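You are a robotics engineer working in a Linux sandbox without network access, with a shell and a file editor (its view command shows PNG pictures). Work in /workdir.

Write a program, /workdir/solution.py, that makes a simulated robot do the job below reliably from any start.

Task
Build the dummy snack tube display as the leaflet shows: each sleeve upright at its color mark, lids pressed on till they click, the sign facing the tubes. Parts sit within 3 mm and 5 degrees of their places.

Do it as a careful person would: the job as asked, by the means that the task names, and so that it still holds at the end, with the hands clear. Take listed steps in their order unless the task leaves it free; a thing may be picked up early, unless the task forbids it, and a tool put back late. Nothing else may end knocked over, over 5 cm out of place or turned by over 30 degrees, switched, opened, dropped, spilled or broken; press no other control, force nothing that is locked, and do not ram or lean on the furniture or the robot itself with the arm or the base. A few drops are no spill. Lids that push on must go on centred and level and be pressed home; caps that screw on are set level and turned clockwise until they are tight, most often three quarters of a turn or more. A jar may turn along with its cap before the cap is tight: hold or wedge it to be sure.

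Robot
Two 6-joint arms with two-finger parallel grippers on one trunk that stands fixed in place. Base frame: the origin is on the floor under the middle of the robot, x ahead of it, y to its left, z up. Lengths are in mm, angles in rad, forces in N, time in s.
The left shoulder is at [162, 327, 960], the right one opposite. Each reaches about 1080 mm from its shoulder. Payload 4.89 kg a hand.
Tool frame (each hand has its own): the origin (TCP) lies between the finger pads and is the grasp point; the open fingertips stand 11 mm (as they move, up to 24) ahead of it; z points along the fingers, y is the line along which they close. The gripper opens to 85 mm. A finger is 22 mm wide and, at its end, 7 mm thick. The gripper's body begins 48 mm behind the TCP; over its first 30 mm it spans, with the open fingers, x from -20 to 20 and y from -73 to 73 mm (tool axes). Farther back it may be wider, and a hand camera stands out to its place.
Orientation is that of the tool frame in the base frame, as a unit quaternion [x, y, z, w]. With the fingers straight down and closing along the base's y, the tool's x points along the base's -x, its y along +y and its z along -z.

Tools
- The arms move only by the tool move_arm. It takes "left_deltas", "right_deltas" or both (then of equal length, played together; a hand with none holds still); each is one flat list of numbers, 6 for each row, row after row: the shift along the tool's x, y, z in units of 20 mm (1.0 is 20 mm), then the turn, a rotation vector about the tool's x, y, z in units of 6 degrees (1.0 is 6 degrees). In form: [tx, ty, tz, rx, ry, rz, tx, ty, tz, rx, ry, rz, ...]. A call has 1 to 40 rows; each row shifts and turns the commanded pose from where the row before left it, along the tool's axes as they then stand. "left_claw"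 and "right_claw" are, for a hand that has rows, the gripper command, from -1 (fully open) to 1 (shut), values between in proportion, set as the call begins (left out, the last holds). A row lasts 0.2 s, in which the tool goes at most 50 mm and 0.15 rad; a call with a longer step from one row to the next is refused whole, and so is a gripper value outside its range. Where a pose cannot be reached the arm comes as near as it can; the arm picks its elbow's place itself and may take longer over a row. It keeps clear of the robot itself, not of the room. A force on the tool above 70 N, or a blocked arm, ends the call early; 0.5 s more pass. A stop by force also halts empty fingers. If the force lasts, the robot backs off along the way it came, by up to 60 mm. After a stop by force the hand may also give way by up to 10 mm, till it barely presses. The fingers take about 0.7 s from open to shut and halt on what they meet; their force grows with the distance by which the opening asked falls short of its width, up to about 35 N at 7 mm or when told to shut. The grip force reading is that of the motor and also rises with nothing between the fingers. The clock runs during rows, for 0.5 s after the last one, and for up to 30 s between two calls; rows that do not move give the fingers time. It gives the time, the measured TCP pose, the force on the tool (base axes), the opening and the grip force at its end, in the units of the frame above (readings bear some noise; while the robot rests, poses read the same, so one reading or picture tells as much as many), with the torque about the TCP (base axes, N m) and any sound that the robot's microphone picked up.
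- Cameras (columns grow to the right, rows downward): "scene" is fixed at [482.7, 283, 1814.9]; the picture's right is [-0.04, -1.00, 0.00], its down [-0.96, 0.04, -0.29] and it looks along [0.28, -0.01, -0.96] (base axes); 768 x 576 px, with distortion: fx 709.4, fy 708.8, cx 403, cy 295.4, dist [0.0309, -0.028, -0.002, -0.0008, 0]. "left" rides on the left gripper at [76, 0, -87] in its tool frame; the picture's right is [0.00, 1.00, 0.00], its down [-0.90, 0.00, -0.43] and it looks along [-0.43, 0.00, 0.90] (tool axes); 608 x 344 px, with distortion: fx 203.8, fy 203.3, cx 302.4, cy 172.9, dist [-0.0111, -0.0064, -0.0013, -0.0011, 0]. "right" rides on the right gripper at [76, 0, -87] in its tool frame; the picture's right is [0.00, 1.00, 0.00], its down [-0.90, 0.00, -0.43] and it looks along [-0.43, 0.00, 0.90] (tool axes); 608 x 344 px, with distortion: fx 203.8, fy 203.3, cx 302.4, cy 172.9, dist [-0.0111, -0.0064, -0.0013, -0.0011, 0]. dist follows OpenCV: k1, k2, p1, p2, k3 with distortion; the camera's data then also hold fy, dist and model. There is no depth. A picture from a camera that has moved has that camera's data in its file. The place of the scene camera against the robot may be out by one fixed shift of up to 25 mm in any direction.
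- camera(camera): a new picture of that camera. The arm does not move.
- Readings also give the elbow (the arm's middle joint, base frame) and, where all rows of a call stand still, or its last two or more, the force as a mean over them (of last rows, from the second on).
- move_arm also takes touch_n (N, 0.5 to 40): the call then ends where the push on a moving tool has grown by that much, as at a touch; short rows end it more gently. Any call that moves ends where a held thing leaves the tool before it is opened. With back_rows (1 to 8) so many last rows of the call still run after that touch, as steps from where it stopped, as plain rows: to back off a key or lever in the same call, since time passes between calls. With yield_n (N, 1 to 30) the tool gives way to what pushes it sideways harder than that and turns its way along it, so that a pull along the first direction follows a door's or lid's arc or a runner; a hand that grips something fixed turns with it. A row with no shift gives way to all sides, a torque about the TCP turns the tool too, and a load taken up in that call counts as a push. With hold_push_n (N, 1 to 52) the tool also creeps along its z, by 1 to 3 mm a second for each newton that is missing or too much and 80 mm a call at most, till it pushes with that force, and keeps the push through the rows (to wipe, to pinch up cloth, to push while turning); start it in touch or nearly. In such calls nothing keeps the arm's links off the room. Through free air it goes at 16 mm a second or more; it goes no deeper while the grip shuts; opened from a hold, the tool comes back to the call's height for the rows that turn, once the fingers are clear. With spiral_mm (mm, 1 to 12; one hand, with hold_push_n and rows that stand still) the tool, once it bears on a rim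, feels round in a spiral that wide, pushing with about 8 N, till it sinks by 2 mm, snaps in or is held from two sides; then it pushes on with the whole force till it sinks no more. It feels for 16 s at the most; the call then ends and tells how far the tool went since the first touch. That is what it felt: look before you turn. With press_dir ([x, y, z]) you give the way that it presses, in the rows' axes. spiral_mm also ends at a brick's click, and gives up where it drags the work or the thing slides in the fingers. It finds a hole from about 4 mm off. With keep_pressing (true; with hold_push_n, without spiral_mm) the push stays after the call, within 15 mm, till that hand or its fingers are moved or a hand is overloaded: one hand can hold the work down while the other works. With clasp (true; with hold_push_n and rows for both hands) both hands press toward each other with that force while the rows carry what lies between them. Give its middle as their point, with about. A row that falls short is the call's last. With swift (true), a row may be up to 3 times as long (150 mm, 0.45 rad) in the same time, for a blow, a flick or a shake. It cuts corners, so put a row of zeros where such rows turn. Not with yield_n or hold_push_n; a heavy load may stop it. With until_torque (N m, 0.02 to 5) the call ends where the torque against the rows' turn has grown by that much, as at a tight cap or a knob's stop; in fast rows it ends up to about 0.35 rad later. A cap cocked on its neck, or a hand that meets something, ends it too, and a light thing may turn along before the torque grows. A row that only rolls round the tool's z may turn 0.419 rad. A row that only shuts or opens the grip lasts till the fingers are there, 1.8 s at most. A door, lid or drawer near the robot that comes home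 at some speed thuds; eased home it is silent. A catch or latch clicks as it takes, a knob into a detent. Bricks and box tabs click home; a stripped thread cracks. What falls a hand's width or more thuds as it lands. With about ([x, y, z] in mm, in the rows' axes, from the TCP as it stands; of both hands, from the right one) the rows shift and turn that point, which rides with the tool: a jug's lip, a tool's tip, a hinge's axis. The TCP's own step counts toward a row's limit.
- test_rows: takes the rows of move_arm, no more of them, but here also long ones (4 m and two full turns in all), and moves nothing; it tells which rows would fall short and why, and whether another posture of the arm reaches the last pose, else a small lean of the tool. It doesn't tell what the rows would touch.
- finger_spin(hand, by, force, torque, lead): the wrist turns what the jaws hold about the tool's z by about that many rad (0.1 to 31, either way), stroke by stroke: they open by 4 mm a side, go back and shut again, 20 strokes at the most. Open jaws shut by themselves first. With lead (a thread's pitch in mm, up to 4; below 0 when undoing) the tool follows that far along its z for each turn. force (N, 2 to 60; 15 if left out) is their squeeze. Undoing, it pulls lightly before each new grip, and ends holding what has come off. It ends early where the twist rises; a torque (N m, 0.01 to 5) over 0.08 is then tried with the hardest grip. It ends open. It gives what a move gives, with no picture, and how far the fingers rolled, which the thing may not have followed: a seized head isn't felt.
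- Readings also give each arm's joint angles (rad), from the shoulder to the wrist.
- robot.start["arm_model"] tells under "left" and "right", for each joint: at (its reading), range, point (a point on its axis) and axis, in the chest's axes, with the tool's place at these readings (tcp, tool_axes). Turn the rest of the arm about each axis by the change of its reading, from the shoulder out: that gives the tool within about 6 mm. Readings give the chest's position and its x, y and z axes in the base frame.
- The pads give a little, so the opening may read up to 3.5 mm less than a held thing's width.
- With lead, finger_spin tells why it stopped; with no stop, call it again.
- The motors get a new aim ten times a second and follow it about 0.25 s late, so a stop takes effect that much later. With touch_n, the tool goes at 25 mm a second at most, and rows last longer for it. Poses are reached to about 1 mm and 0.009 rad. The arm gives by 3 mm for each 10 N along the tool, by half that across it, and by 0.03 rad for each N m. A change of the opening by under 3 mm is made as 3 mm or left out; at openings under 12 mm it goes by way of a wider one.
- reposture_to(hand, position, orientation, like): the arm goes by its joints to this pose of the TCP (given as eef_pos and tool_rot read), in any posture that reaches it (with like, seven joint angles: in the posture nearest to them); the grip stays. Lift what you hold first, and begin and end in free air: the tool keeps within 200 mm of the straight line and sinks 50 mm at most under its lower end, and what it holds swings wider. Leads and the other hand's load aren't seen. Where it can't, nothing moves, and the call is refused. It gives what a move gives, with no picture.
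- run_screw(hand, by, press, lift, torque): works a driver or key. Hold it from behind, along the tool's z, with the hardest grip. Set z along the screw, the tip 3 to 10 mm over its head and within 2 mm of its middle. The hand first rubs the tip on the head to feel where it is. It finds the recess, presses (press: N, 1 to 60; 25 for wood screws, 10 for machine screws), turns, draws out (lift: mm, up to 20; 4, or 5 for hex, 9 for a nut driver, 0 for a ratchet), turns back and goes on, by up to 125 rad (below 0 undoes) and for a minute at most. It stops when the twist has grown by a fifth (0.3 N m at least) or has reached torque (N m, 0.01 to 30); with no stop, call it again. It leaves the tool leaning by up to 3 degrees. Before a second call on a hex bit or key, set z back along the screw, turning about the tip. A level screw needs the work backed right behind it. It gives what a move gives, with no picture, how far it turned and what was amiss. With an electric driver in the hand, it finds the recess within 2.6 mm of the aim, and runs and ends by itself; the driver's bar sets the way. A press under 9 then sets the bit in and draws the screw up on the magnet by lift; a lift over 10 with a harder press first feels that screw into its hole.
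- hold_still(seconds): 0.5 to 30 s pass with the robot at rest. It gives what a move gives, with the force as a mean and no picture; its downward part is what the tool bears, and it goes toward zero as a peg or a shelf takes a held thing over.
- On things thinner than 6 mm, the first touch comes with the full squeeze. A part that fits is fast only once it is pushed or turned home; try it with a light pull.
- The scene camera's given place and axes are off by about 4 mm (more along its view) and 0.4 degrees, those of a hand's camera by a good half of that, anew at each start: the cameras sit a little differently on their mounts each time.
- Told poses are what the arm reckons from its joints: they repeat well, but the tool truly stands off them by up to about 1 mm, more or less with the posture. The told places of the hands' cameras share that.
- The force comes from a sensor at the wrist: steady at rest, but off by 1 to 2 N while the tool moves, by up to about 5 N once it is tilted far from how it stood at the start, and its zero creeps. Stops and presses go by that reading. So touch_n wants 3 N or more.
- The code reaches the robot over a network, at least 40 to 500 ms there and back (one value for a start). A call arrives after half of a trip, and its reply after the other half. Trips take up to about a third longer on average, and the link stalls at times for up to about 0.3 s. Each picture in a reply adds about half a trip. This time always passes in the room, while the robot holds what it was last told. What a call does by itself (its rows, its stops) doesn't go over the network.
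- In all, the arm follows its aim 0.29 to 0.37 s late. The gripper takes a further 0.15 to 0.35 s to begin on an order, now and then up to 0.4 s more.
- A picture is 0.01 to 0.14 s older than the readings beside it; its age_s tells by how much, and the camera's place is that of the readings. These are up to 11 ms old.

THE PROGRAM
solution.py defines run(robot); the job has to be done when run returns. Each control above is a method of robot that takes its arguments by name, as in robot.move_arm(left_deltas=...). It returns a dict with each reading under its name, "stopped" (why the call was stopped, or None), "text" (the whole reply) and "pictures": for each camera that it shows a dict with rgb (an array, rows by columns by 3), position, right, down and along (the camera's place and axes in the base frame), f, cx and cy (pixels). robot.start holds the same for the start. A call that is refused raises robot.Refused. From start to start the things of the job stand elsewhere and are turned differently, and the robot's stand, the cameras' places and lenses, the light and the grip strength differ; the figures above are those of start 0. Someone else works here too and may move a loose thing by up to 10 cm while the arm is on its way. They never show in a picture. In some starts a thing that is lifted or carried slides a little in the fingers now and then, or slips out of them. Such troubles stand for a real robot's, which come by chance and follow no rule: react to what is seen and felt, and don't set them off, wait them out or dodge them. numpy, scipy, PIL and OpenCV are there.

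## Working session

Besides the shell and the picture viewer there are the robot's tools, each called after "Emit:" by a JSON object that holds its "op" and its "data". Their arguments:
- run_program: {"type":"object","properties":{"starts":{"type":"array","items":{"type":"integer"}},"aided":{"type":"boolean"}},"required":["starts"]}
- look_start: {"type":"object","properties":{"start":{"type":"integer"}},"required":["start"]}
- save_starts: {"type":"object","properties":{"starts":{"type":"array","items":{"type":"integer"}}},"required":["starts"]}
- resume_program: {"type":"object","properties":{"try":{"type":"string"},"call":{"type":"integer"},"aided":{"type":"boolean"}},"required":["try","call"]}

Start 0 reads:
time_s: 0.0
left_eef_pos: [432.2, 627.5, 1089.9]
left_tool_rot: [0.0, 1.0, 0.0, 0.0]
left_contact_force: [0.0, 0.0, 0.0]
left_torque: [0.0, 0.0, 0.0]
left_width: 85.2
left_gripper_force: 0.1
left_joint angles: [-0.829, -0.201, 0.0, 1.885, 1.684, 1.571, -0.829]
left_elbow: [8.1, 353.1, 1375.8]
right_eef_pos: [559.9, 21.0, 1047.2]
right_tool_rot: [0.0, 1.0, 0.0, 0.0]
right_contact_force: [0.0, 0.0, 0.0]
right_torque: [0.0, 0.0, 0.0]
right_width: 85.2
right_gripper_force: 0.0
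right_joint angles: [0.52, 0.401, 0.0, 1.328, 1.73, 1.571, 0.52]
right_elbow: [200.0, -331.0, 1350.9]
chest position: [0.2, -0.3, 960.1]
chest axes: [[1.0, -0.0004, 0.0], [0.0004, 1.0, 0.0], [0.0, 0.0, 1.0]]
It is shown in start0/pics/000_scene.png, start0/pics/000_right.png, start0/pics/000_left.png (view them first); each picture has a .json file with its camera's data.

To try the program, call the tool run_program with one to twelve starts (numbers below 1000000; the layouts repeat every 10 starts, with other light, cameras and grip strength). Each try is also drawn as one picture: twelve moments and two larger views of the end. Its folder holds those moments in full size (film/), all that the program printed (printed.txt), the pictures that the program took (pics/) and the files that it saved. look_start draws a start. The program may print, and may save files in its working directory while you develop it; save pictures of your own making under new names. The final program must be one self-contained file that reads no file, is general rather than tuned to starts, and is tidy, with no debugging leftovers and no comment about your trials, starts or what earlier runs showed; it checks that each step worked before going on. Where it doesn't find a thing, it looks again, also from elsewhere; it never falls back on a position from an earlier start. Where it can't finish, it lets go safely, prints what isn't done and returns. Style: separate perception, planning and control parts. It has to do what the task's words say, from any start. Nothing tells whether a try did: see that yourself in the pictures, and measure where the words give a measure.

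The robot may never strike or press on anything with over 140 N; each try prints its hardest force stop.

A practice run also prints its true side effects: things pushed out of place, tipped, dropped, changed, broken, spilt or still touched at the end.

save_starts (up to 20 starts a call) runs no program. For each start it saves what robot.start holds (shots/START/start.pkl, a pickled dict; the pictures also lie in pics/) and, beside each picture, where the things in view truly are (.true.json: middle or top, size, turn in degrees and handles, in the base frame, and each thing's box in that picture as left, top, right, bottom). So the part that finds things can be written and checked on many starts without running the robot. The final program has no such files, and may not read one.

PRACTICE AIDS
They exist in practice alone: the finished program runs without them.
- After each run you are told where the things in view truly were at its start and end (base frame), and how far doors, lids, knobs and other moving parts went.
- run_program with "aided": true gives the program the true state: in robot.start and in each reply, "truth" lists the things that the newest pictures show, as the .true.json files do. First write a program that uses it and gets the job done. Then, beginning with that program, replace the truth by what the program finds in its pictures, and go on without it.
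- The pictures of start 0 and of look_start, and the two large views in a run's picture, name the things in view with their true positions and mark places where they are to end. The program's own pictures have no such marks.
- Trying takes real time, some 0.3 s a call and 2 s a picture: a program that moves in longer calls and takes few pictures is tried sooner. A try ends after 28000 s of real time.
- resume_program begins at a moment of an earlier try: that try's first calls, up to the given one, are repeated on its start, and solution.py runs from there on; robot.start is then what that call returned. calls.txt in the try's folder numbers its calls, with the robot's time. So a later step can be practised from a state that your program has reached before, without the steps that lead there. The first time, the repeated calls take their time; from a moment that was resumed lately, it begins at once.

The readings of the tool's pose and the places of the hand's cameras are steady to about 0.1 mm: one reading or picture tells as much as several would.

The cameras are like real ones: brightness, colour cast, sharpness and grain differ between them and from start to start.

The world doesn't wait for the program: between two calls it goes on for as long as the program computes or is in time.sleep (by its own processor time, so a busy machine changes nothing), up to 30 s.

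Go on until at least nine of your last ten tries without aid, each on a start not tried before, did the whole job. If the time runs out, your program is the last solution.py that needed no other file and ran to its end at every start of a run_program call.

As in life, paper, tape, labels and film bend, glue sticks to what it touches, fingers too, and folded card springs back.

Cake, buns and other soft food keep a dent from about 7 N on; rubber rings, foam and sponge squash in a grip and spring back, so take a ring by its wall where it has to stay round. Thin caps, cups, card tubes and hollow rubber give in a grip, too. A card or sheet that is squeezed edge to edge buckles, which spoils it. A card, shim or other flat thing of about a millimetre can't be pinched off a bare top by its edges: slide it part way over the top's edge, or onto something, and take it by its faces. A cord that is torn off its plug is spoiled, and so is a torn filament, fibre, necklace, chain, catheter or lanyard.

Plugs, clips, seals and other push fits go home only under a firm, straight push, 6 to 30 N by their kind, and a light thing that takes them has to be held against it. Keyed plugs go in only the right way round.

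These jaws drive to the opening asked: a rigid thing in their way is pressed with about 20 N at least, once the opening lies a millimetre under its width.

```bash
cd /workdir; ls -laR . | head -50; cat start0/pics/*.json; nproc; free -g; python3 -c "import cv2, scipy, numpy; print(cv2.__version__, scipy.__version__, numpy.__version__)"; pip list 2>/dev/null
```

```text
.:
total 16
drwxr-xr-x  4 agent agent 4096 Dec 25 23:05 .
drwxr-xr-x 22 root  root  4096 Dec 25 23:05 ..
drwxr-xr-x  2 agent agent 4096 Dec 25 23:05 pics
drwxr-xr-x  3 agent agent 4096 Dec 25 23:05 start0

./pics:
total 8
drwxr-xr-x 2 agent agent 4096 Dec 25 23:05 .
drwxr-xr-x 4 agent agent 4096 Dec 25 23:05 ..

./start0:
total 12
drwxr-xr-x 3 agent agent 4096 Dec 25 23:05 .
drwxr-xr-x 4 agent agent 4096 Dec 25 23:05 ..
drwxr-xr-x 2 agent agent 4096 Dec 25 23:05 pics

./start0/pics:
total 1096
drwxr-xr-x 2 agent agent   4096 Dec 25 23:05 .
drwxr-xr-x 3 agent agent   4096 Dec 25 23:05 ..
-rw-r--r-- 1 agent agent    272 Jan  1  1970 000_left.json
-rw-r--r-- 1 agent agent 265896 Jan  1  1970 000_left.png
-rw-r--r-- 1 agent agent    273 Jan  1  1970 000_right.json
-rw-r--r-- 1 agent agent 301409 Jan  1  1970 000_right.png
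-rw-r--r-- 1 agent agent    274 Jan  1  1970 000_scene.json
-rw-r--r-- 1 agent agent 530965 Jan  1  1970 000_scene.png
{"position": [357.0, 627.7, 1177.3], "right": [0.0007, 1.0, -0.0004], "down": [0.9028, -0.0004, 0.43], "along": [0.43, -0.0007, -0.9028], "f": 203.8, "cx": 302.4, "cy": 172.9, "fy": 203.3, "dist": [-0.0111, -0.0064, -0.0013, -0.0011, 0], "model": "radial", "age_s": 0.028}{"position": [484.4, 22.1, 1135.5], "right": [0.0011, 1.0, 0.0009], "down": [0.9023, -0.0013, 0.4311], "along": [0.4311, 0.0003, -0.9023], "f": 203.8, "cx": 302.4, "cy": 172.9, "fy": 203.3, "dist": [-0.0111, -0.0064, -0.0013, -0.0011, 0], "model": "radial", "age_s": 0.051}{"position": [482.7, 283.0, 1814.9], "right": [-0.0424, -0.9991, 0.0], "down": [-0.9576, 0.0406, -0.2852], "along": [0.285, -0.0121, -0.9585], "f": 709.4, "cx": 403.0, "cy": 295.4, "fy": 708.8, "dist": [0.0309, -0.028, -0.002, -0.0008, 0], "model": "radial", "age_s": 0.059}2
               total        used        free      shared  buff/cache   available
Mem:               3           0           3           0           0           3
Swap:              0           0           0
4.12.0 1.16.1 2.3.5
```

View /workdir/start0/pics/000_scene.png

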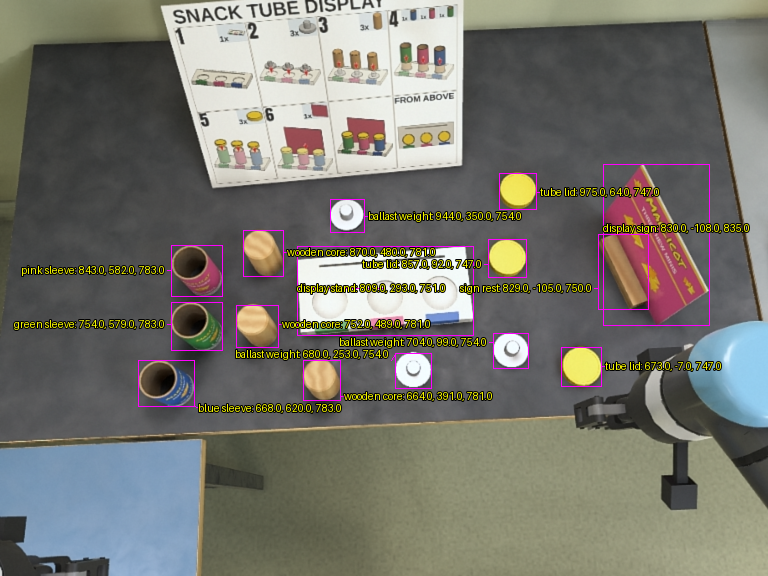

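View /workdir/start0/pics/000_right.png

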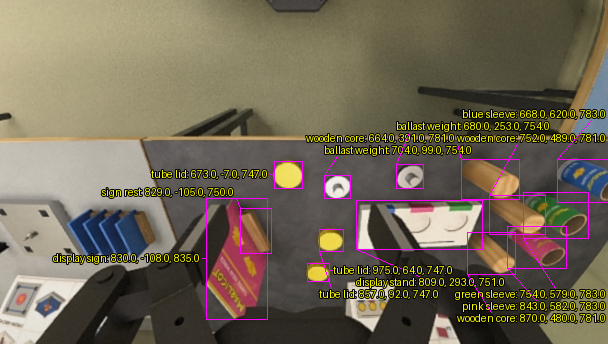

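View /workdir/start0/pics/000_left.png

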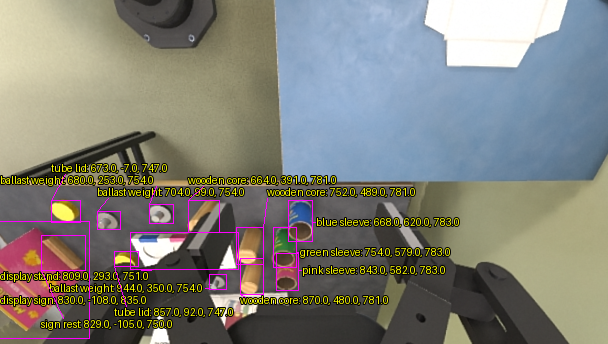

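Emit:
{"op": "save_starts", "data": {"starts": [0,1,2,3,4,5,6,7,8,9,10,11,12,13,14,15,16,17,18,19]}}

```text
shots/0: start.pkl, pics/000_scene.true.json, pics/000_right.true.json, pics/000_left.true.json
shots/1: start.pkl, pics/000_scene.true.json, pics/000_right.true.json, pics/000_left.true.json
shots/2: start.pkl, pics/000_scene.true.json, pics/000_right.true.json, pics/000_left.true.json
shots/3: start.pkl, pics/000_scene.true.json, pics/000_right.true.json, pics/000_left.true.json
shots/4: start.pkl, pics/000_scene.true.json, pics/000_right.true.json, pics/000_left.true.json
shots/5: start.pkl, pics/000_scene.true.json, pics/000_right.true.json, pics/000_left.true.json
shots/6: start.pkl, pics/000_scene.true.json, pics/000_right.true.json, pics/000_left.true.json
shots/7: start.pkl, pics/000_scene.true.json, pics/000_right.true.json, pics/000_left.true.json
shots/8: start.pkl, pics/000_scene.true.json, pics/000_right.true.json, pics/000_left.true.json
shots/9: start.pkl, pics/000_scene.true.json, pics/000_right.true.json, pics/000_left.true.json
shots/10: start.pkl, pics/000_scene.true.json, pics/000_right.true.json, pics/000_left.true.json
shots/11: start.pkl, pics/000_scene.true.json, pics/000_right.true.json, pics/000_left.true.json
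shots/12: start.pkl, pics/000_scene.true.json, pics/000_right.true.json, pics/000_left.true.json
shots/13: start.pkl, pics/000_scene.true.json, pics/000_right.true.json, pics/000_left.true.json
shots/14: start.pkl, pics/000_scene.true.json, pics/000_right.true.json, pics/000_left.true.json
shots/15: start.pkl, pics/000_scene.true.json, pics/000_right.true.json, pics/000_left.true.json
shots/16: start.pkl, pics/000_scene.true.json, pics/000_right.true.json, pics/000_left.true.json
shots/17: start.pkl, pics/000_scene.true.json, pics/000_right.true.json, pics/000_left.true.json
shots/18: start.pkl, pics/000_scene.true.json, pics/000_right.true.json, pics/000_left.true.json
shots/19: start.pkl, pics/000_scene.true.json, pics/000_right.true.json, pics/000_left.true.json
```

```bash
cd /workdir; ls -R shots/0; cat shots/0/pics/000_scene.true.json; python3 -c "
import pickle
d=pickle.load(open('shots/0/start.pkl','rb'))
for k,v in d.items():
    if k=='pictures':
        for c,p in v.items(): print(c,{a:(b if a!='rgb' else b.shape) for a,b in p.items()})
    else: print(k,v)
"
```

```text
shots/0:
pics
start.pkl

shots/0/pics:
000_left.json
000_left.png
000_left.true.json
000_right.json
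000_right.png
000_right.true.json
000_scene.json
000_scene.png
000_scene.true.json
{"time_s": 0.0, "things": [{"name": "display stand", "centre": [809.0, 293.0, 751.0], "size": [270.0, 120.0, 23.0], "yaw": -88.0, "tilt": 0, "foot_top_z": [740.0, 763.0], "box": [297, 246, 473, 335]}, {"name": "ballast weight", "centre": [704.0, 99.0, 754.0], "size": [54.0, 54.0, 29.0], "yaw": -179.0, "tilt": 0, "foot_top_z": [740.0, 769.0], "box": [493, 333, 528, 368]}, {"name": "wooden core", "centre": [752.0, 489.0, 781.0], "size": [48.0, 48.0, 83.0], "yaw": -59.0, "tilt": 0, "foot_top_z": [740.0, 823.0], "box": [236, 305, 278, 347]}, {"name": "green sleeve", "centre": [754.0, 579.0, 783.0], "size": [54.0, 54.0, 86.0], "yaw": 65.0, "tilt": 0, "foot_top_z": [740.0, 826.0], "box": [171, 302, 222, 350]}, {"name": "ballast weight", "centre": [944.0, 350.0, 754.0], "size": [54.0, 54.0, 29.0], "yaw": -56.0, "tilt": 0, "foot_top_z": [740.0, 769.0], "box": [330, 199, 364, 232]}, {"name": "wooden core", "centre": [664.0, 391.0, 781.0], "size": [48.0, 48.0, 83.0], "yaw": 46.0, "tilt": 0, "foot_top_z": [740.0, 823.0], "box": [303, 360, 340, 400]}, {"name": "pink sleeve", "centre": [843.0, 582.0, 783.0], "size": [54.0, 54.0, 86.0], "yaw": 11.0, "tilt": 0, "foot_top_z": [740.0, 826.0], "box": [171, 245, 222, 296]}, {"name": "ballast weight", "centre": [680.0, 253.0, 754.0], "size": [54.0, 54.0, 29.0], "yaw": 141.0, "tilt": 0, "foot_top_z": [740.0, 769.0], "box": [395, 353, 431, 388]}, {"name": "wooden core", "centre": [870.0, 480.0, 781.0], "size": [48.0, 48.0, 83.0], "yaw": 95.0, "tilt": 0, "foot_top_z": [740.0, 823.0], "box": [243, 230, 283, 276]}, {"name": "blue sleeve", "centre": [668.0, 620.0, 783.0], "size": [54.0, 54.0, 86.0], "yaw": -111.0, "tilt": 0, "foot_top_z": [740.0, 826.0], "box": [138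, 360, 194, 406]}, {"name": "display sign", "centre": [830.0, -108.0, 835.0], "size": [200.0, 3.0, 180.0], "yaw": -162.0, "tilt": 2, "foot_top_z": [745.0, 925.0], "box": [603, 164, 709, 325]}, {"name": "tube lid", "centre": [673.0, -7.0, 747.0], "size": [59.0, 59.0, 15.0], "yaw": 149.0, "tilt": 0, "foot_top_z": [740.0, 755.0], "box": [561, 347, 601, 386]}, {"name": "tube lid", "centre": [857.0, 92.0, 747.0], "size": [59.0, 59.0, 15.0], "yaw": 74.0, "tilt": 0, "foot_top_z": [740.0, 755.0], "box": [488, 239, 526, 277]}, {"name": "tube lid", "centre": [975.0, 64.0, 747.0], "size": [59.0, 59.0, 15.0], "yaw": 166.0, "tilt": 0, "foot_top_z": [740.0, 755.0], "box": [499, 173, 536, 209]}, {"name": "sign rest", "centre": [829.0, -105.0, 750.0], "size": [56.0, 120.0, 21.0], "yaw": -72.0, "tilt": 0, "foot_top_z": [740.0, 761.0], "box": [598, 234, 648, 309]}]}stopped None
text time_s: 0.0
left_eef_pos: [432.2, 627.5, 1089.9]
left_tool_rot: [0.0, 1.0, 0.0, 0.0]
left_contact_force: [0.0, 0.0, 0.0]
left_torque: [0.0, 0.0, 0.0]
left_width: 85.2
left_gripper_force: 0.1
left_joint angles: [-0.829, -0.201, 0.0, 1.885, 1.684, 1.571, -0.829]
left_elbow: [8.1, 353.1, 1375.8]
right_eef_pos: [559.9, 21.0, 1047.2]
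right_tool_rot: [0.0, 1.0, 0.0, 0.0]
right_contact_force: [0.0, 0.0, 0.0]
right_torque: [0.0, 0.0, 0.0]
right_width: 85.2
right_gripper_force: 0.0
right_joint angles: [0.52, 0.401, 0.0, 1.328, 1.73, 1.571, 0.52]
right_elbow: [200.0, -331.0, 1350.9]
chest position: [0.2, -0.3, 960.1]
chest axes: [[1.0, -0.0004, 0.0], [0.0004, 1.0, 0.0], [0.0, 0.0, 1.0]]
time_s 0.0
left_eef_pos [432.2, 627.5, 1089.9]
left_tool_rot [0.0, 1.0, 0.0, 0.0]
left_contact_force [0.0, 0.0, 0.0]
left_torque [0.0, 0.0, 0.0]
left_width 85.2
left_gripper_force 0.1
left_joint angles [-0.829, -0.201, 0.0, 1.885, 1.684, 1.571, -0.829]
left_elbow [8.1, 353.1, 1375.8]
right_eef_pos [559.9, 21.0, 1047.2]
right_tool_rot [0.0, 1.0, 0.0, 0.0]
right_contact_force [0.0, 0.0, 0.0]
right_torque [0.0, 0.0, 0.0]
right_width 85.2
right_gripper_force 0.0
right_joint angles [0.52, 0.401, 0.0, 1.328, 1.73, 1.571, 0.52]
right_elbow [200.0, -331.0, 1350.9]
chest position [0.2, -0.3, 960.1]
chest axes [[1.0, -0.0004, 0.0], [0.0004, 1.0, 0.0], [0.0, 0.0, 1.0]]
scene {'position': array([ 482.7,  283. , 1814.9]), 'right': array([-0.0424, -0.9991,  0.    ]), 'down': array([-0.9576,  0.0406, -0.2852]), 'along': array([ 0.285 , -0.0121, -0.9585]), 'f': 709.4, 'cx': 403.0, 'cy': 295.4, 'fy': 708.8, 'dist': array([ 0.0309, -0.028 , -0.002 , -0.0008,  0.    ]), 'model': 'radial', 'age_s': 0.059, 'rgb': (576, 768, 3)}
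right {'position': array([ 484.4,   22.1, 1135.5]), 'right': array([1.1e-03, 1.0e+00, 9.0e-04]), 'down': array([ 0.9023, -0.0013,  0.4311]), 'along': array([ 4.311e-01,  3.000e-04, -9.023e-01]), 'f': 203.8, 'cx': 302.4, 'cy': 172.9, 'fy': 203.3, 'dist': array([-0.0111, -0.0064, -0.0013, -0.0011,  0.    ]), 'model': 'radial', 'age_s': 0.051, 'rgb': (344, 608, 3)}
left {'position': array([ 357. ,  627.7, 1177.3]), 'right': array([ 7.e-04,  1.e+00, -4.e-04]), 'down': array([ 9.028e-01, -4.000e-04,  4.300e-01]), 'along': array([ 4.300e-01, -7.000e-04, -9.028e-01]), 'f': 203.8, 'cx': 302.4, 'cy': 172.9, 'fy': 203.3, 'dist': array([-0.0111, -0.0064, -0.0013, -0.0011,  0.    ]), 'model': 'radial', 'age_s': 0.028, 'rgb': (344, 608, 3)}
arm_model {'left': {'at': [-0.82921, -0.20106, 0.0, 1.88548, 1.68354, 1.5708, -0.82938], 'range': [[-2.96706, 2.96706], [-1.65806, 1.95477], [0.0, 0.0], [0.03491, 2.86234], [-1.15192, 4.76475], [-2.96706, 2.96706], [-3.05433, 3.05433]], 'point': [[60.0, 420.0, 0.0], [161.8, 326.8, 0.0], [161.8, 326.8, 0.0], [7.8, 352.7, 416.4], [270.9, 639.9, 372.0], [364.6, 554.1, 372.0], [432.0, 627.8, 271.9]], 'axis': [[0.0, 0.0, -1.0], [-0.7374, 0.6754, 0.0], [0.0, 0.0, 0.0], [-0.7374, 0.6754, 0.0], [0.7374, -0.6754, 0.0], [0.6754, 0.7374, -0.0009], [0.0007, 0.0006, 1.0]], 'slides': [False, False, False, False, False, False, False], 'tcp': [431.9, 627.7, 129.8], 'tool_axes': [[-1.0, 0.0001, 0.0007], [0.0001, 1.0, -0.0006], [-0.0007, -0.0006, -1.0]]}, 'right': {'at': [0.52046, 0.40108, 0.0, 1.32854, 1.72997, 1.5701, 0.52081], 'range': [[-2.96706, 2.96706], [-1.65806, 1.95477], [0.0, 0.0], [0.03491, 2.86234], [-1.15192, 4.76475], [-2.96706, 2.96706], [-3.05433, 3.05433]], 'point': [[60.0, -420.0, 0.0], [-8.6, -300.3, 0.0], [-8.6, -300.3, 0.0], [200.5, -331.4, 391.3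], [536.3, -138.9, 329.3], [473.1, -28.7, 329.3], [559.9, 21.1, 229.3]], 'axis': [[0.0, 0.0, 1.0], [-0.4973, 0.8676, 0.0], [0.0, 0.0, 0.0], [-0.4973, 0.8676, 0.0], [0.4973, -0.8676, 0.0], [-0.8676, -0.4973, -0.0003], [0.0, 0.0008, -1.0]], 'slides': [False, False, False, False, False, False, False], 'tcp': [559.8, 21.2, 87.2], 'tool_axes': [[-1.0, 0.0003, 0.0], [0.0003, 1.0, 0.0008], [0.0, 0.0008, -1.0]]}}
```

View /workdir/shots/0/pics/000_scene.png

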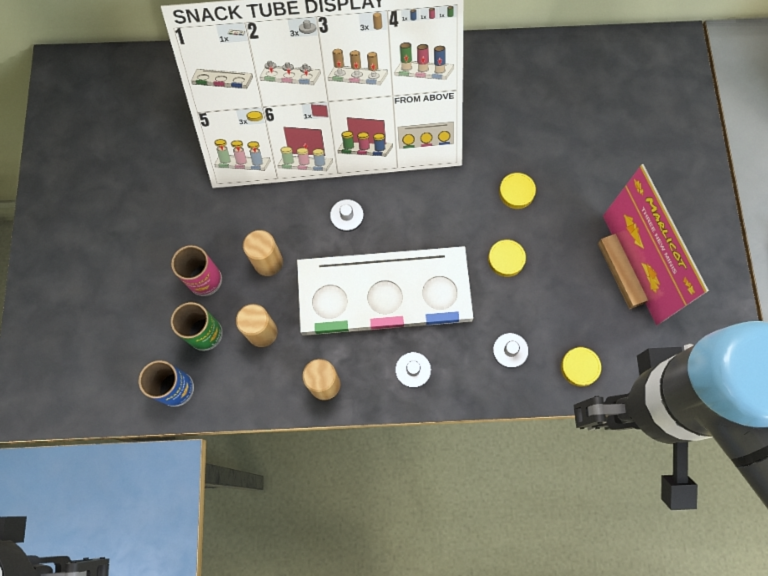

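```bash
cd /workdir; mkdir -p tmp; python3 -c "
import cv2, numpy as np
im=cv2.imread('shots/0/pics/000_scene.png')
cv2.imwrite('tmp/leaf.png',cv2.resize(im[0:195,150:480],None,fx=4,fy=4,interpolation=cv2.INTER_CUBIC))
for k,ss in enumerate([(1,2,3,4),(5,6,7,8),(9,10,11,12)]):
    ims=[cv2.imread(f'shots/{s}/pics/000_scene.png') for s in ss]
    cv2.imwrite(f'tmp/m{k}.png',np.vstack([np.hstack(ims[:2]),np.hstack(ims[2:])]))
import json,pickle
for s in range(20):
    t=json.load(open(f'shots/{s}/pics/000_scene.true.json'))['things']
    d=pickle.load(open(f'shots/{s}/start.pkl','rb'))
    print('---',s,d['left_eef_pos'],d['right_eef_pos'],d['pictures']['scene']['position'],d['chest position'],d['left_elbow'],d['right_elbow'])
    if s<11:
      for x in sorted(t,key=lambda x:x['name']): print('   ',x['name'],x['centre'],x['size'],x['yaw'],x['tilt'],x['foot_top_z'])
"
```

```text
--- 0 [432.2, 627.5, 1089.9] [559.9, 21.0, 1047.2] [ 482.7  283.  1814.9] [0.2, -0.3, 960.1] [8.1, 353.1, 1375.8] [200.0, -331.0, 1350.9]
    ballast weight [704.0, 99.0, 754.0] [54.0, 54.0, 29.0] -179.0 0 [740.0, 769.0]
    ballast weight [944.0, 350.0, 754.0] [54.0, 54.0, 29.0] -56.0 0 [740.0, 769.0]
    ballast weight [680.0, 253.0, 754.0] [54.0, 54.0, 29.0] 141.0 0 [740.0, 769.0]
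    blue sleeve [668.0, 620.0, 783.0] [54.0, 54.0, 86.0] -111.0 0 [740.0, 826.0]
    display sign [830.0, -108.0, 835.0] [200.0, 3.0, 180.0] -162.0 2 [745.0, 925.0]
    display stand [809.0, 293.0, 751.0] [270.0, 120.0, 23.0] -88.0 0 [740.0, 763.0]
    green sleeve [754.0, 579.0, 783.0] [54.0, 54.0, 86.0] 65.0 0 [740.0, 826.0]
    pink sleeve [843.0, 582.0, 783.0] [54.0, 54.0, 86.0] 11.0 0 [740.0, 826.0]
    sign rest [829.0, -105.0, 750.0] [56.0, 120.0, 21.0] -72.0 0 [740.0, 761.0]
    tube lid [673.0, -7.0, 747.0] [59.0, 59.0, 15.0] 149.0 0 [740.0, 755.0]
    tube lid [857.0, 92.0, 747.0] [59.0, 59.0, 15.0] 74.0 0 [740.0, 755.0]
    tube lid [975.0, 64.0, 747.0] [59.0, 59.0, 15.0] 166.0 0 [740.0, 755.0]
    wooden core [752.0, 489.0, 781.0] [48.0, 48.0, 83.0] -59.0 0 [740.0, 823.0]
    wooden core [664.0, 391.0, 781.0] [48.0, 48.0, 83.0] 46.0 0 [740.0, 823.0]
    wooden core [870.0, 480.0, 781.0] [48.0, 48.0, 83.0] 95.0 0 [740.0, 823.0]
--- 1 [450.9, 570.8, 993.4] [441.0, -445.5, 1048.8] [ 527.4  320.  1969.6] [-0.1, 0.0, 960.1] [12.0, 371.1, 1379.0] [-53.0, -361.0, 1365.9]
    ballast weight [652.0, 117.0, 754.0] [54.0, 54.0, 29.0] -93.0 0 [740.0, 769.0]
    ballast weight [967.0, 257.0, 754.0] [54.0, 54.0, 29.0] 4.0 0 [740.0, 769.0]
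    ballast weight [981.0, 132.0, 754.0] [54.0, 54.0, 29.0] 146.0 0 [740.0, 769.0]
    blue sleeve [690.0, 515.0, 783.0] [54.0, 54.0, 86.0] 151.0 0 [740.0, 826.0]
    display sign [877.0, -129.0, 835.0] [200.0, 3.0, 180.0] -172.0 2 [745.0, 925.0]
    display stand [766.0, 323.0, 751.0] [270.0, 120.0, 23.0] 139.0 0 [740.0, 763.0]
    green sleeve [775.0, 570.0, 783.0] [54.0, 54.0, 86.0] 13.0 0 [740.0, 826.0]
    pink sleeve [954.0, 567.0, 783.0] [54.0, 54.0, 86.0] 56.0 0 [740.0, 826.0]
    tube lid [745.0, -54.0, 747.0] [59.0, 59.0, 15.0] 19.0 0 [740.0, 755.0]
    tube lid [800.0, 105.0, 747.0] [59.0, 59.0, 15.0] -21.0 0 [740.0, 755.0]
    tube lid [882.0, 6.0, 747.0] [59.0, 59.0, 15.0] -92.0 0 [740.0, 755.0]
    wooden core [744.0, 671.0, 781.0] [48.0, 48.0, 83.0] 74.0 0 [740.0, 823.0]
    wooden core [856.0, 672.0, 781.0] [48.0, 48.0, 83.0] 107.0 0 [740.0, 823.0]
    wooden core [981.0, 396.0, 781.0] [48.0, 48.0, 83.0] 44.0 0 [740.0, 823.0]
--- 2 [531.1, 587.9, 1007.0] [557.4, 59.4, 1022.4] [ 562.8   82.8 1772.7] [-0.2, -0.2, 960.0] [76.0, 422.1, 1385.1] [217.9, -309.9, 1339.0]
    ballast weight [956.0, 229.0, 754.0] [54.0, 54.0, 29.0] 6.0 0 [740.0, 769.0]
    ballast weight [670.0, 169.0, 754.0] [54.0, 54.0, 29.0] -35.0 0 [740.0, 769.0]
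    ballast weight [924.0, 116.0, 754.0] [54.0, 54.0, 29.0] 13.0 0 [740.0, 769.0]
    blue sleeve [678.0, 566.0, 783.0] [54.0, 54.0, 86.0] 159.0 0 [740.0, 826.0]
    display sign [772.0, -129.0, 835.0] [200.0, 3.0, 180.0] -150.0 2 [745.0, 925.0]
    display stand [820.0, 306.0, 751.0] [270.0, 120.0, 23.0] -90.0 0 [740.0, 763.0]
    green sleeve [788.0, 551.0, 783.0] [54.0, 54.0, 86.0] -105.0 0 [740.0, 826.0]
    pink sleeve [967.0, 556.0, 783.0] [54.0, 54.0, 86.0] -126.0 0 [740.0, 826.0]
    sign rest [771.0, -127.0, 750.0] [56.0, 120.0, 21.0] -60.0 0 [740.0, 761.0]
    tube lid [667.0, -6.0, 747.0] [59.0, 59.0, 15.0] 3.0 0 [740.0, 755.0]
    tube lid [771.0, 86.0, 747.0] [59.0, 59.0, 15.0] -99.0 0 [740.0, 755.0]
    tube lid [933.0, -35.0, 747.0] [59.0, 59.0, 15.0] 97.0 0 [740.0, 755.0]
    wooden core [711.0, 684.0, 781.0] [48.0, 48.0, 83.0] 75.0 0 [740.0, 823.0]
    wooden core [972.0, 438.0, 781.0] [48.0, 48.0, 83.0] -61.0 0 [740.0, 823.0]
    wooden core [710.0, 444.0, 781.0] [48.0, 48.0, 83.0] 36.0 0 [740.0, 823.0]
--- 3 [539.9, 570.7, 1048.2] [559.7, 31.5, 996.9] [ 528.   553.3 1791.2] [-0.0, 0.1, 960.1] [66.9, 417.1, 1384.9] [213.3, -320.9, 1343.9]
    ballast weight [655.0, 307.0, 754.0] [54.0, 54.0, 29.0] 160.0 0 [740.0, 769.0]
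    ballast weight [755.0, 173.0, 754.0] [54.0, 54.0, 29.0] -173.0 0 [740.0, 769.0]
    ballast weight [909.0, 169.0, 754.0] [54.0, 54.0, 29.0] 94.0 0 [740.0, 769.0]
    blue sleeve [689.0, 585.0, 783.0] [54.0, 54.0, 86.0] -99.0 0 [740.0, 826.0]
    display sign [796.0, -122.0, 835.0] [200.0, 3.0, 180.0] -146.0 2 [745.0, 925.0]
    display stand [850.0, 446.0, 751.0] [270.0, 120.0, 23.0] -91.0 0 [740.0, 763.0]
    green sleeve [710.0, 441.0, 783.0] [54.0, 54.0, 86.0] 141.0 0 [740.0, 826.0]
    pink sleeve [855.0, 688.0, 783.0] [54.0, 54.0, 86.0] -175.0 0 [740.0, 826.0]
    sign rest [795.0, -120.0, 750.0] [56.0, 120.0, 21.0] -56.0 0 [740.0, 761.0]
    tube lid [700.0, 14.0, 747.0] [59.0, 59.0, 15.0] -34.0 0 [740.0, 755.0]
    tube lid [823.0, 87.0, 747.0] [59.0, 59.0, 15.0] -166.0 0 [740.0, 755.0]
    tube lid [998.0, 72.0, 747.0] [59.0, 59.0, 15.0] 53.0 0 [740.0, 755.0]
    wooden core [972.0, 466.0, 781.0] [48.0, 48.0, 83.0] 116.0 0 [740.0, 823.0]
    wooden core [973.0, 265.0, 781.0] [48.0, 48.0, 83.0] -42.0 0 [740.0, 823.0]
    wooden core [985.0, 665.0, 781.0] [48.0, 48.0, 83.0] -162.0 0 [740.0, 823.0]
--- 4 [411.4, 519.6, 995.1] [557.3, 56.6, 1030.8] [ 523.4  201.1 1816.1] [-0.0, 0.1, 959.8] [-40.1, 334.9, 1363.8] [216.0, -312.1, 1340.0]
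    ballast weight [649.0, 112.0, 754.0] [54.0, 54.0, 29.0] -71.0 0 [740.0, 769.0]
    ballast weight [671.0, 280.0, 754.0] [54.0, 54.0, 29.0] 72.0 0 [740.0, 769.0]
    ballast weight [992.0, 1.0, 754.0] [54.0, 54.0, 29.0] -50.0 0 [740.0, 769.0]
    blue sleeve [694.0, 665.0, 783.0] [54.0, 54.0, 86.0] -46.0 0 [740.0, 826.0]
    display sign [916.0, -116.0, 835.0] [200.0, 3.0, 180.0] -150.0 2 [745.0, 925.0]
    display stand [848.0, 307.0, 751.0] [270.0, 120.0, 23.0] -68.0 0 [740.0, 763.0]
    green sleeve [863.0, 606.0, 783.0] [54.0, 54.0, 86.0] 169.0 0 [740.0, 826.0]
    pink sleeve [969.0, 566.0, 783.0] [54.0, 54.0, 86.0] 15.0 0 [740.0, 826.0]
    tube lid [768.0, 102.0, 747.0] [59.0, 59.0, 15.0] -73.0 0 [740.0, 755.0]
    tube lid [707.0, -15.0, 747.0] [59.0, 59.0, 15.0] 174.0 0 [740.0, 755.0]
    tube lid [892.0, 9.0, 747.0] [59.0, 59.0, 15.0] 164.0 0 [740.0, 755.0]
    wooden core [666.0, 577.0, 781.0] [48.0, 48.0, 83.0] 133.0 0 [740.0, 823.0]
    wooden core [687.0, 427.0, 781.0] [48.0, 48.0, 83.0] -167.0 0 [740.0, 823.0]
    wooden core [884.0, 501.0, 781.0] [48.0, 48.0, 83.0] 166.0 0 [740.0, 823.0]
--- 5 [409.3, 452.0, 1007.1] [560.2, 1.7, 1076.2] [ 221.8  306.3 2092.3] [0.0, -0.0, 960.0] [-71.8, 343.0, 1356.9] [189.2, -342.8, 1358.1]
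    ballast weight [671.0, 128.0, 754.0] [54.0, 54.0, 29.0] -96.0 0 [740.0, 769.0]
    ballast weight [800.0, 138.0, 754.0] [54.0, 54.0, 29.0] -56.0 0 [740.0, 769.0]
    ballast weight [968.0, 114.0, 754.0] [54.0, 54.0, 29.0] -166.0 0 [740.0, 769.0]
    blue sleeve [687.0, 717.0, 783.0] [54.0, 54.0, 86.0] -11.0 0 [740.0, 826.0]
    display sign [825.0, -119.0, 835.0] [200.0, 3.0, 180.0] -164.0 2 [745.0, 925.0]
    display stand [824.0, 327.0, 751.0] [270.0, 120.0, 23.0] 148.0 0 [740.0, 763.0]
    green sleeve [760.0, 611.0, 783.0] [54.0, 54.0, 86.0] 25.0 0 [740.0, 826.0]
    pink sleeve [869.0, 545.0, 783.0] [54.0, 54.0, 86.0] -87.0 0 [740.0, 826.0]
    sign rest [824.0, -117.0, 750.0] [56.0, 120.0, 21.0] -74.0 0 [740.0, 761.0]
    tube lid [700.0, -27.0, 747.0] [59.0, 59.0, 15.0] -20.0 0 [740.0, 755.0]
    tube lid [864.0, 47.0, 747.0] [59.0, 59.0, 15.0] 97.0 0 [740.0, 755.0]
    tube lid [973.0, -12.0, 747.0] [59.0, 59.0, 15.0] 40.0 0 [740.0, 755.0]
    wooden core [762.0, 520.0, 781.0] [48.0, 48.0, 83.0] 113.0 0 [740.0, 823.0]
    wooden core [990.0, 556.0, 781.0] [48.0, 48.0, 83.0] -38.0 0 [740.0, 823.0]
    wooden core [829.0, 688.0, 781.0] [48.0, 48.0, 83.0] 178.0 0 [740.0, 823.0]
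--- 6 [512.4, 566.5, 1041.4] [443.2, -446.7, 1003.6] [ 288.5  110.1 2282.5] [0.1, 0.1, 959.9] [45.0, 400.9, 1384.1] [-38.9, -368.0, 1370.0]
    ballast weight [741.0, 103.0, 754.0] [54.0, 54.0, 29.0] 85.0 0 [740.0, 769.0]
    ballast weight [668.0, 287.0, 754.0] [54.0, 54.0, 29.0] -87.0 0 [740.0, 769.0]
    ballast weight [951.0, 268.0, 754.0] [54.0, 54.0, 29.0] -89.0 0 [740.0, 769.0]
    blue sleeve [687.0, 550.0, 783.0] [54.0, 54.0, 86.0] -56.0 0 [740.0, 826.0]
    display sign [775.0, -130.0, 835.0] [200.0, 3.0, 180.0] 157.0 2 [745.0, 925.0]
    display stand [811.0, 315.0, 751.0] [270.0, 120.0, 23.0] -96.0 0 [740.0, 763.0]
    green sleeve [883.0, 671.0, 783.0] [54.0, 54.0, 86.0] 86.0 0 [740.0, 826.0]
    mold panel [818.0, -443.0, 773.0] [109.0, 5.0, 56.0] 0.0 0 [745.0, 801.0]
    mold panel [818.0, -479.0, 773.0] [109.0, 5.0, 56.0] 0.0 0 [745.0, 801.0]
    pink sleeve [869.0, 553.0, 783.0] [54.0, 54.0, 86.0] 1.0 0 [740.0, 826.0]
    tube lid [678.0, -18.0, 747.0] [59.0, 59.0, 15.0] 162.0 0 [740.0, 755.0]
    tube lid [805.0, 21.0, 747.0] [59.0, 59.0, 15.0] -95.0 0 [740.0, 755.0]
    tube lid [913.0, 104.0, 747.0] [59.0, 59.0, 15.0] -164.0 0 [740.0, 755.0]
    wooden core [688.0, 439.0, 781.0] [48.0, 48.0, 83.0] 8.0 0 [740.0, 823.0]
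    wooden core [787.0, 562.0, 781.0] [48.0, 48.0, 83.0] -103.0 0 [740.0, 823.0]
    wooden core [970.0, 517.0, 781.0] [48.0, 48.0, 83.0] -147.0 0 [740.0, 823.0]
--- 7 [559.9, 27.8, 1059.4] [507.6, -560.5, 1066.6] [ 462.   -40.7 2124. ] [0.1, 0.0, 959.9] [178.0, 355.0, 1362.9] [34.0, -393.8, 1383.9]
    ballast weight [751.0, -673.0, 754.0] [54.0, 54.0, 29.0] 38.0 0 [740.0, 769.0]
    ballast weight [709.0, -306.0, 754.0] [54.0, 54.0, 29.0] -92.0 0 [740.0, 769.0]
    ballast weight [475.0, -781.0, 754.0] [54.0, 54.0, 29.0] -132.0 0 [740.0, 769.0]
    blue sleeve [890.0, -134.0, 783.0] [54.0, 54.0, 86.0] -68.0 0 [740.0, 826.0]
    display sign [510.0, -690.0, 835.0] [200.0, 3.0, 180.0] 137.0 2 [745.0, 925.0]
    display stand [849.0, -453.0, 751.0] [270.0, 120.0, 23.0] -98.0 0 [740.0, 763.0]
    green sleeve [1053.0, -161.0, 783.0] [54.0, 54.0, 86.0] 81.0 0 [740.0, 826.0]
    pink sleeve [938.0, -234.0, 783.0] [54.0, 54.0, 86.0] -98.0 0 [740.0, 826.0]
    sign rest [512.0, -687.0, 750.0] [56.0, 120.0, 21.0] -133.0 0 [740.0, 761.0]
    tube lid [542.0, -522.0, 747.0] [59.0, 59.0, 15.0] -70.0 0 [740.0, 755.0]
    tube lid [632.0, -603.0, 747.0] [59.0, 59.0, 15.0] 138.0 0 [740.0, 755.0]
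    tube lid [786.0, -767.0, 747.0] [59.0, 59.0, 15.0] 162.0 0 [740.0, 755.0]
    wooden core [608.0, -425.0, 781.0] [48.0, 48.0, 83.0] 50.0 0 [740.0, 823.0]
    wooden core [789.0, -208.0, 781.0] [48.0, 48.0, 83.0] 12.0 0 [740.0, 823.0]
    wooden core [1079.0, -256.0, 781.0] [48.0, 48.0, 83.0] 105.0 0 [740.0, 823.0]
--- 8 [560.5, 18.8, 1037.0] [520.4, -603.6, 1057.3] [ 435.2 -255.2 1777.7] [0.1, -0.0, 960.0] [184.9, 349.1, 1360.0] [59.9, -410.9, 1384.9]
    ballast weight [657.0, -275.0, 754.0] [54.0, 54.0, 29.0] -65.0 0 [740.0, 769.0]
    ballast weight [617.0, -358.0, 754.0] [54.0, 54.0, 29.0] -62.0 0 [740.0, 769.0]
    ballast weight [684.0, -633.0, 754.0] [54.0, 54.0, 29.0] -21.0 0 [740.0, 769.0]
    blue sleeve [1014.0, -103.0, 783.0] [54.0, 54.0, 86.0] -94.0 0 [740.0, 826.0]
    display sign [447.0, -695.0, 835.0] [200.0, 3.0, 180.0] 126.0 2 [745.0, 925.0]
    display stand [752.0, -418.0, 751.0] [270.0, 120.0, 23.0] -133.0 0 [740.0, 763.0]
    green sleeve [900.0, -195.0, 783.0] [54.0, 54.0, 86.0] -89.0 0 [740.0, 826.0]
    pink sleeve [926.0, -300.0, 783.0] [54.0, 54.0, 86.0] 150.0 0 [740.0, 826.0]
    sign rest [449.0, -693.0, 750.0] [56.0, 120.0, 21.0] -144.0 0 [740.0, 761.0]
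    tube lid [468.0, -528.0, 747.0] [59.0, 59.0, 15.0] 131.0 0 [740.0, 755.0]
    tube lid [530.0, -457.0, 747.0] [59.0, 59.0, 15.0] 41.0 0 [740.0, 755.0]
    tube lid [592.0, -703.0, 747.0] [59.0, 59.0, 15.0] -92.0 0 [740.0, 755.0]
    wooden core [823.0, -139.0, 781.0] [48.0, 48.0, 83.0] 82.0 0 [740.0, 823.0]
    wooden core [867.0, -456.0, 781.0] [48.0, 48.0, 83.0] 143.0 0 [740.0, 823.0]
    wooden core [995.0, -360.0, 781.0] [48.0, 48.0, 83.0] -9.0 0 [740.0, 823.0]
--- 9 [477.8, 625.6, 1006.6] [560.9, -9.0, 1078.9] [ 411.5  303.6 1771.1] [-0.1, 0.1, 959.9] [48.9, 399.9, 1384.1] [184.2, -348.1, 1359.9]
    ballast weight [762.0, 106.0, 754.0] [54.0, 54.0, 29.0] 88.0 0 [740.0, 769.0]
    ballast weight [939.0, 98.0, 754.0] [54.0, 54.0, 29.0] -85.0 0 [740.0, 769.0]
    ballast weight [946.0, -83.0, 754.0] [54.0, 54.0, 29.0] 174.0 0 [740.0, 769.0]
    blue sleeve [661.0, 543.0, 783.0] [54.0, 54.0, 86.0] 143.0 0 [740.0, 826.0]
    display sign [768.0, -104.0, 835.0] [200.0, 3.0, 180.0] -169.0 2 [745.0, 925.0]
    display stand [845.0, 323.0, 751.0] [270.0, 120.0, 23.0] 18.0 0 [740.0, 763.0]
    green sleeve [764.0, 606.0, 783.0] [54.0, 54.0, 86.0] 9.0 0 [740.0, 826.0]
    pink sleeve [915.0, 658.0, 783.0] [54.0, 54.0, 86.0] -120.0 0 [740.0, 826.0]
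    sign rest [767.0, -101.0, 750.0] [56.0, 120.0, 21.0] -79.0 0 [740.0, 761.0]
    tube lid [649.0, -1.0, 747.0] [59.0, 59.0, 15.0] -68.0 0 [740.0, 755.0]
    tube lid [778.0, 1.0, 747.0] [59.0, 59.0, 15.0] 179.0 0 [740.0, 755.0]
    tube lid [923.0, -2.0, 747.0] [59.0, 59.0, 15.0] 171.0 0 [740.0, 755.0]
    wooden core [651.0, 690.0, 781.0] [48.0, 48.0, 83.0] 162.0 0 [740.0, 823.0]
    wooden core [893.0, 515.0, 781.0] [48.0, 48.0, 83.0] -138.0 0 [740.0, 823.0]
    wooden core [658.0, 463.0, 781.0] [48.0, 48.0, 83.0] 4.0 0 [740.0, 823.0]
--- 10 [519.7, 596.3, 1020.7] [469.3, 67.1, 1046.2] [ 553.6  213.8 1801.9] [-0.2, 0.1, 960.1] [65.1, 415.2, 1384.9] [163.9, -331.0, 1362.1]
    ballast weight [704.0, 100.0, 754.0] [54.0, 54.0, 29.0] -179.0 0 [740.0, 769.0]
    ballast weight [944.0, 350.0, 754.0] [54.0, 54.0, 29.0] -56.0 0 [740.0, 769.0]
    ballast weight [680.0, 253.0, 754.0] [54.0, 54.0, 29.0] 141.0 0 [740.0, 769.0]
    blue sleeve [668.0, 620.0, 783.0] [54.0, 54.0, 86.0] -111.0 0 [740.0, 826.0]
    display sign [830.0, -108.0, 835.0] [200.0, 3.0, 180.0] -162.0 2 [745.0, 925.0]
    display stand [809.0, 293.0, 751.0] [270.0, 120.0, 23.0] -88.0 0 [740.0, 763.0]
    green sleeve [754.0, 579.0, 783.0] [54.0, 54.0, 86.0] 65.0 0 [740.0, 826.0]
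    pink sleeve [843.0, 582.0, 783.0] [54.0, 54.0, 86.0] 11.0 0 [740.0, 826.0]
    tube lid [673.0, -7.0, 747.0] [59.0, 59.0, 15.0] 149.0 0 [740.0, 755.0]
    tube lid [857.0, 93.0, 747.0] [59.0, 59.0, 15.0] 74.0 0 [740.0, 755.0]
    tube lid [975.0, 65.0, 747.0] [59.0, 59.0, 15.0] 166.0 0 [740.0, 755.0]
    wooden core [752.0, 489.0, 781.0] [48.0, 48.0, 83.0] -59.0 0 [740.0, 823.0]
    wooden core [664.0, 391.0, 781.0] [48.0, 48.0, 83.0] 46.0 0 [740.0, 823.0]
    wooden core [869.0, 481.0, 781.0] [48.0, 48.0, 83.0] 95.0 0 [740.0, 823.0]
--- 11 [432.3, 482.2, 1023.4] [468.2, 74.5, 1043.2] [ 460.9  168.5 1758.4] [-0.0, -0.1, 960.0] [-45.0, 351.0, 1366.0] [167.0, -326.0, 1360.1]
--- 12 [522.3, 497.9, 1080.6] [575.4, -491.3, 987.1] [ 537.5  -94.1 1935.2] [0.2, -0.0, 960.1] [29.1, 396.9, 1383.0] [101.0, -430.0, 1382.9]
--- 13 [422.3, 594.0, 1056.6] [559.0, 37.8, 1026.7] [ 483.8  324.9 1830.4] [0.1, 0.0, 960.1] [-10.0, 339.8, 1371.0] [209.9, -321.0, 1344.9]
--- 14 [435.8, 450.3, 1039.4] [470.2, 63.6, 1068.6] [ 548.5 1019.1 1425.3] [-0.2, -0.0, 960.1] [-55.1, 357.9, 1364.0] [159.9, -335.1, 1363.9]
--- 15 [503.4, 545.2, 988.3] [468.3, 73.8, 1077.1] [ 573.2  297.6 1842.5] [-0.0, -0.0, 960.0] [46.9, 402.9, 1385.0] [163.0, -329.0, 1362.0]
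--- 16 [416.2, 588.1, 1069.2] [559.7, -6.2, 1083.4] [ 435.2  337.6 1770.2] [-0.1, 0.0, 960.0] [-17.0, 332.0, 1368.7] [184.1, -347.2, 1360.1]
--- 17 [560.2, 13.8, 1068.9] [468.1, -553.3, 1062.0] [ 400.3 -496.4 1788.1] [0.0, 0.1, 960.0] [183.0, 349.0, 1360.9] [2.1, -369.0, 1378.0]
--- 18 [638.5, 9.3, 997.9] [470.1, -522.8, 1084.3] [ 488.2 -143.7 1769.9] [-0.1, -0.0, 959.8] [252.3, 325.0, 1326.9] [-10.8, -367.1, 1376.0]
--- 19 [376.2, 526.3, 1087.8] [559.8, 16.9, 1082.1] [ 426.   348.6 1788.2] [-0.0, 0.0, 960.0] [-72.9, 289.1, 1341.8] [195.0, -336.1, 1354.0]
```

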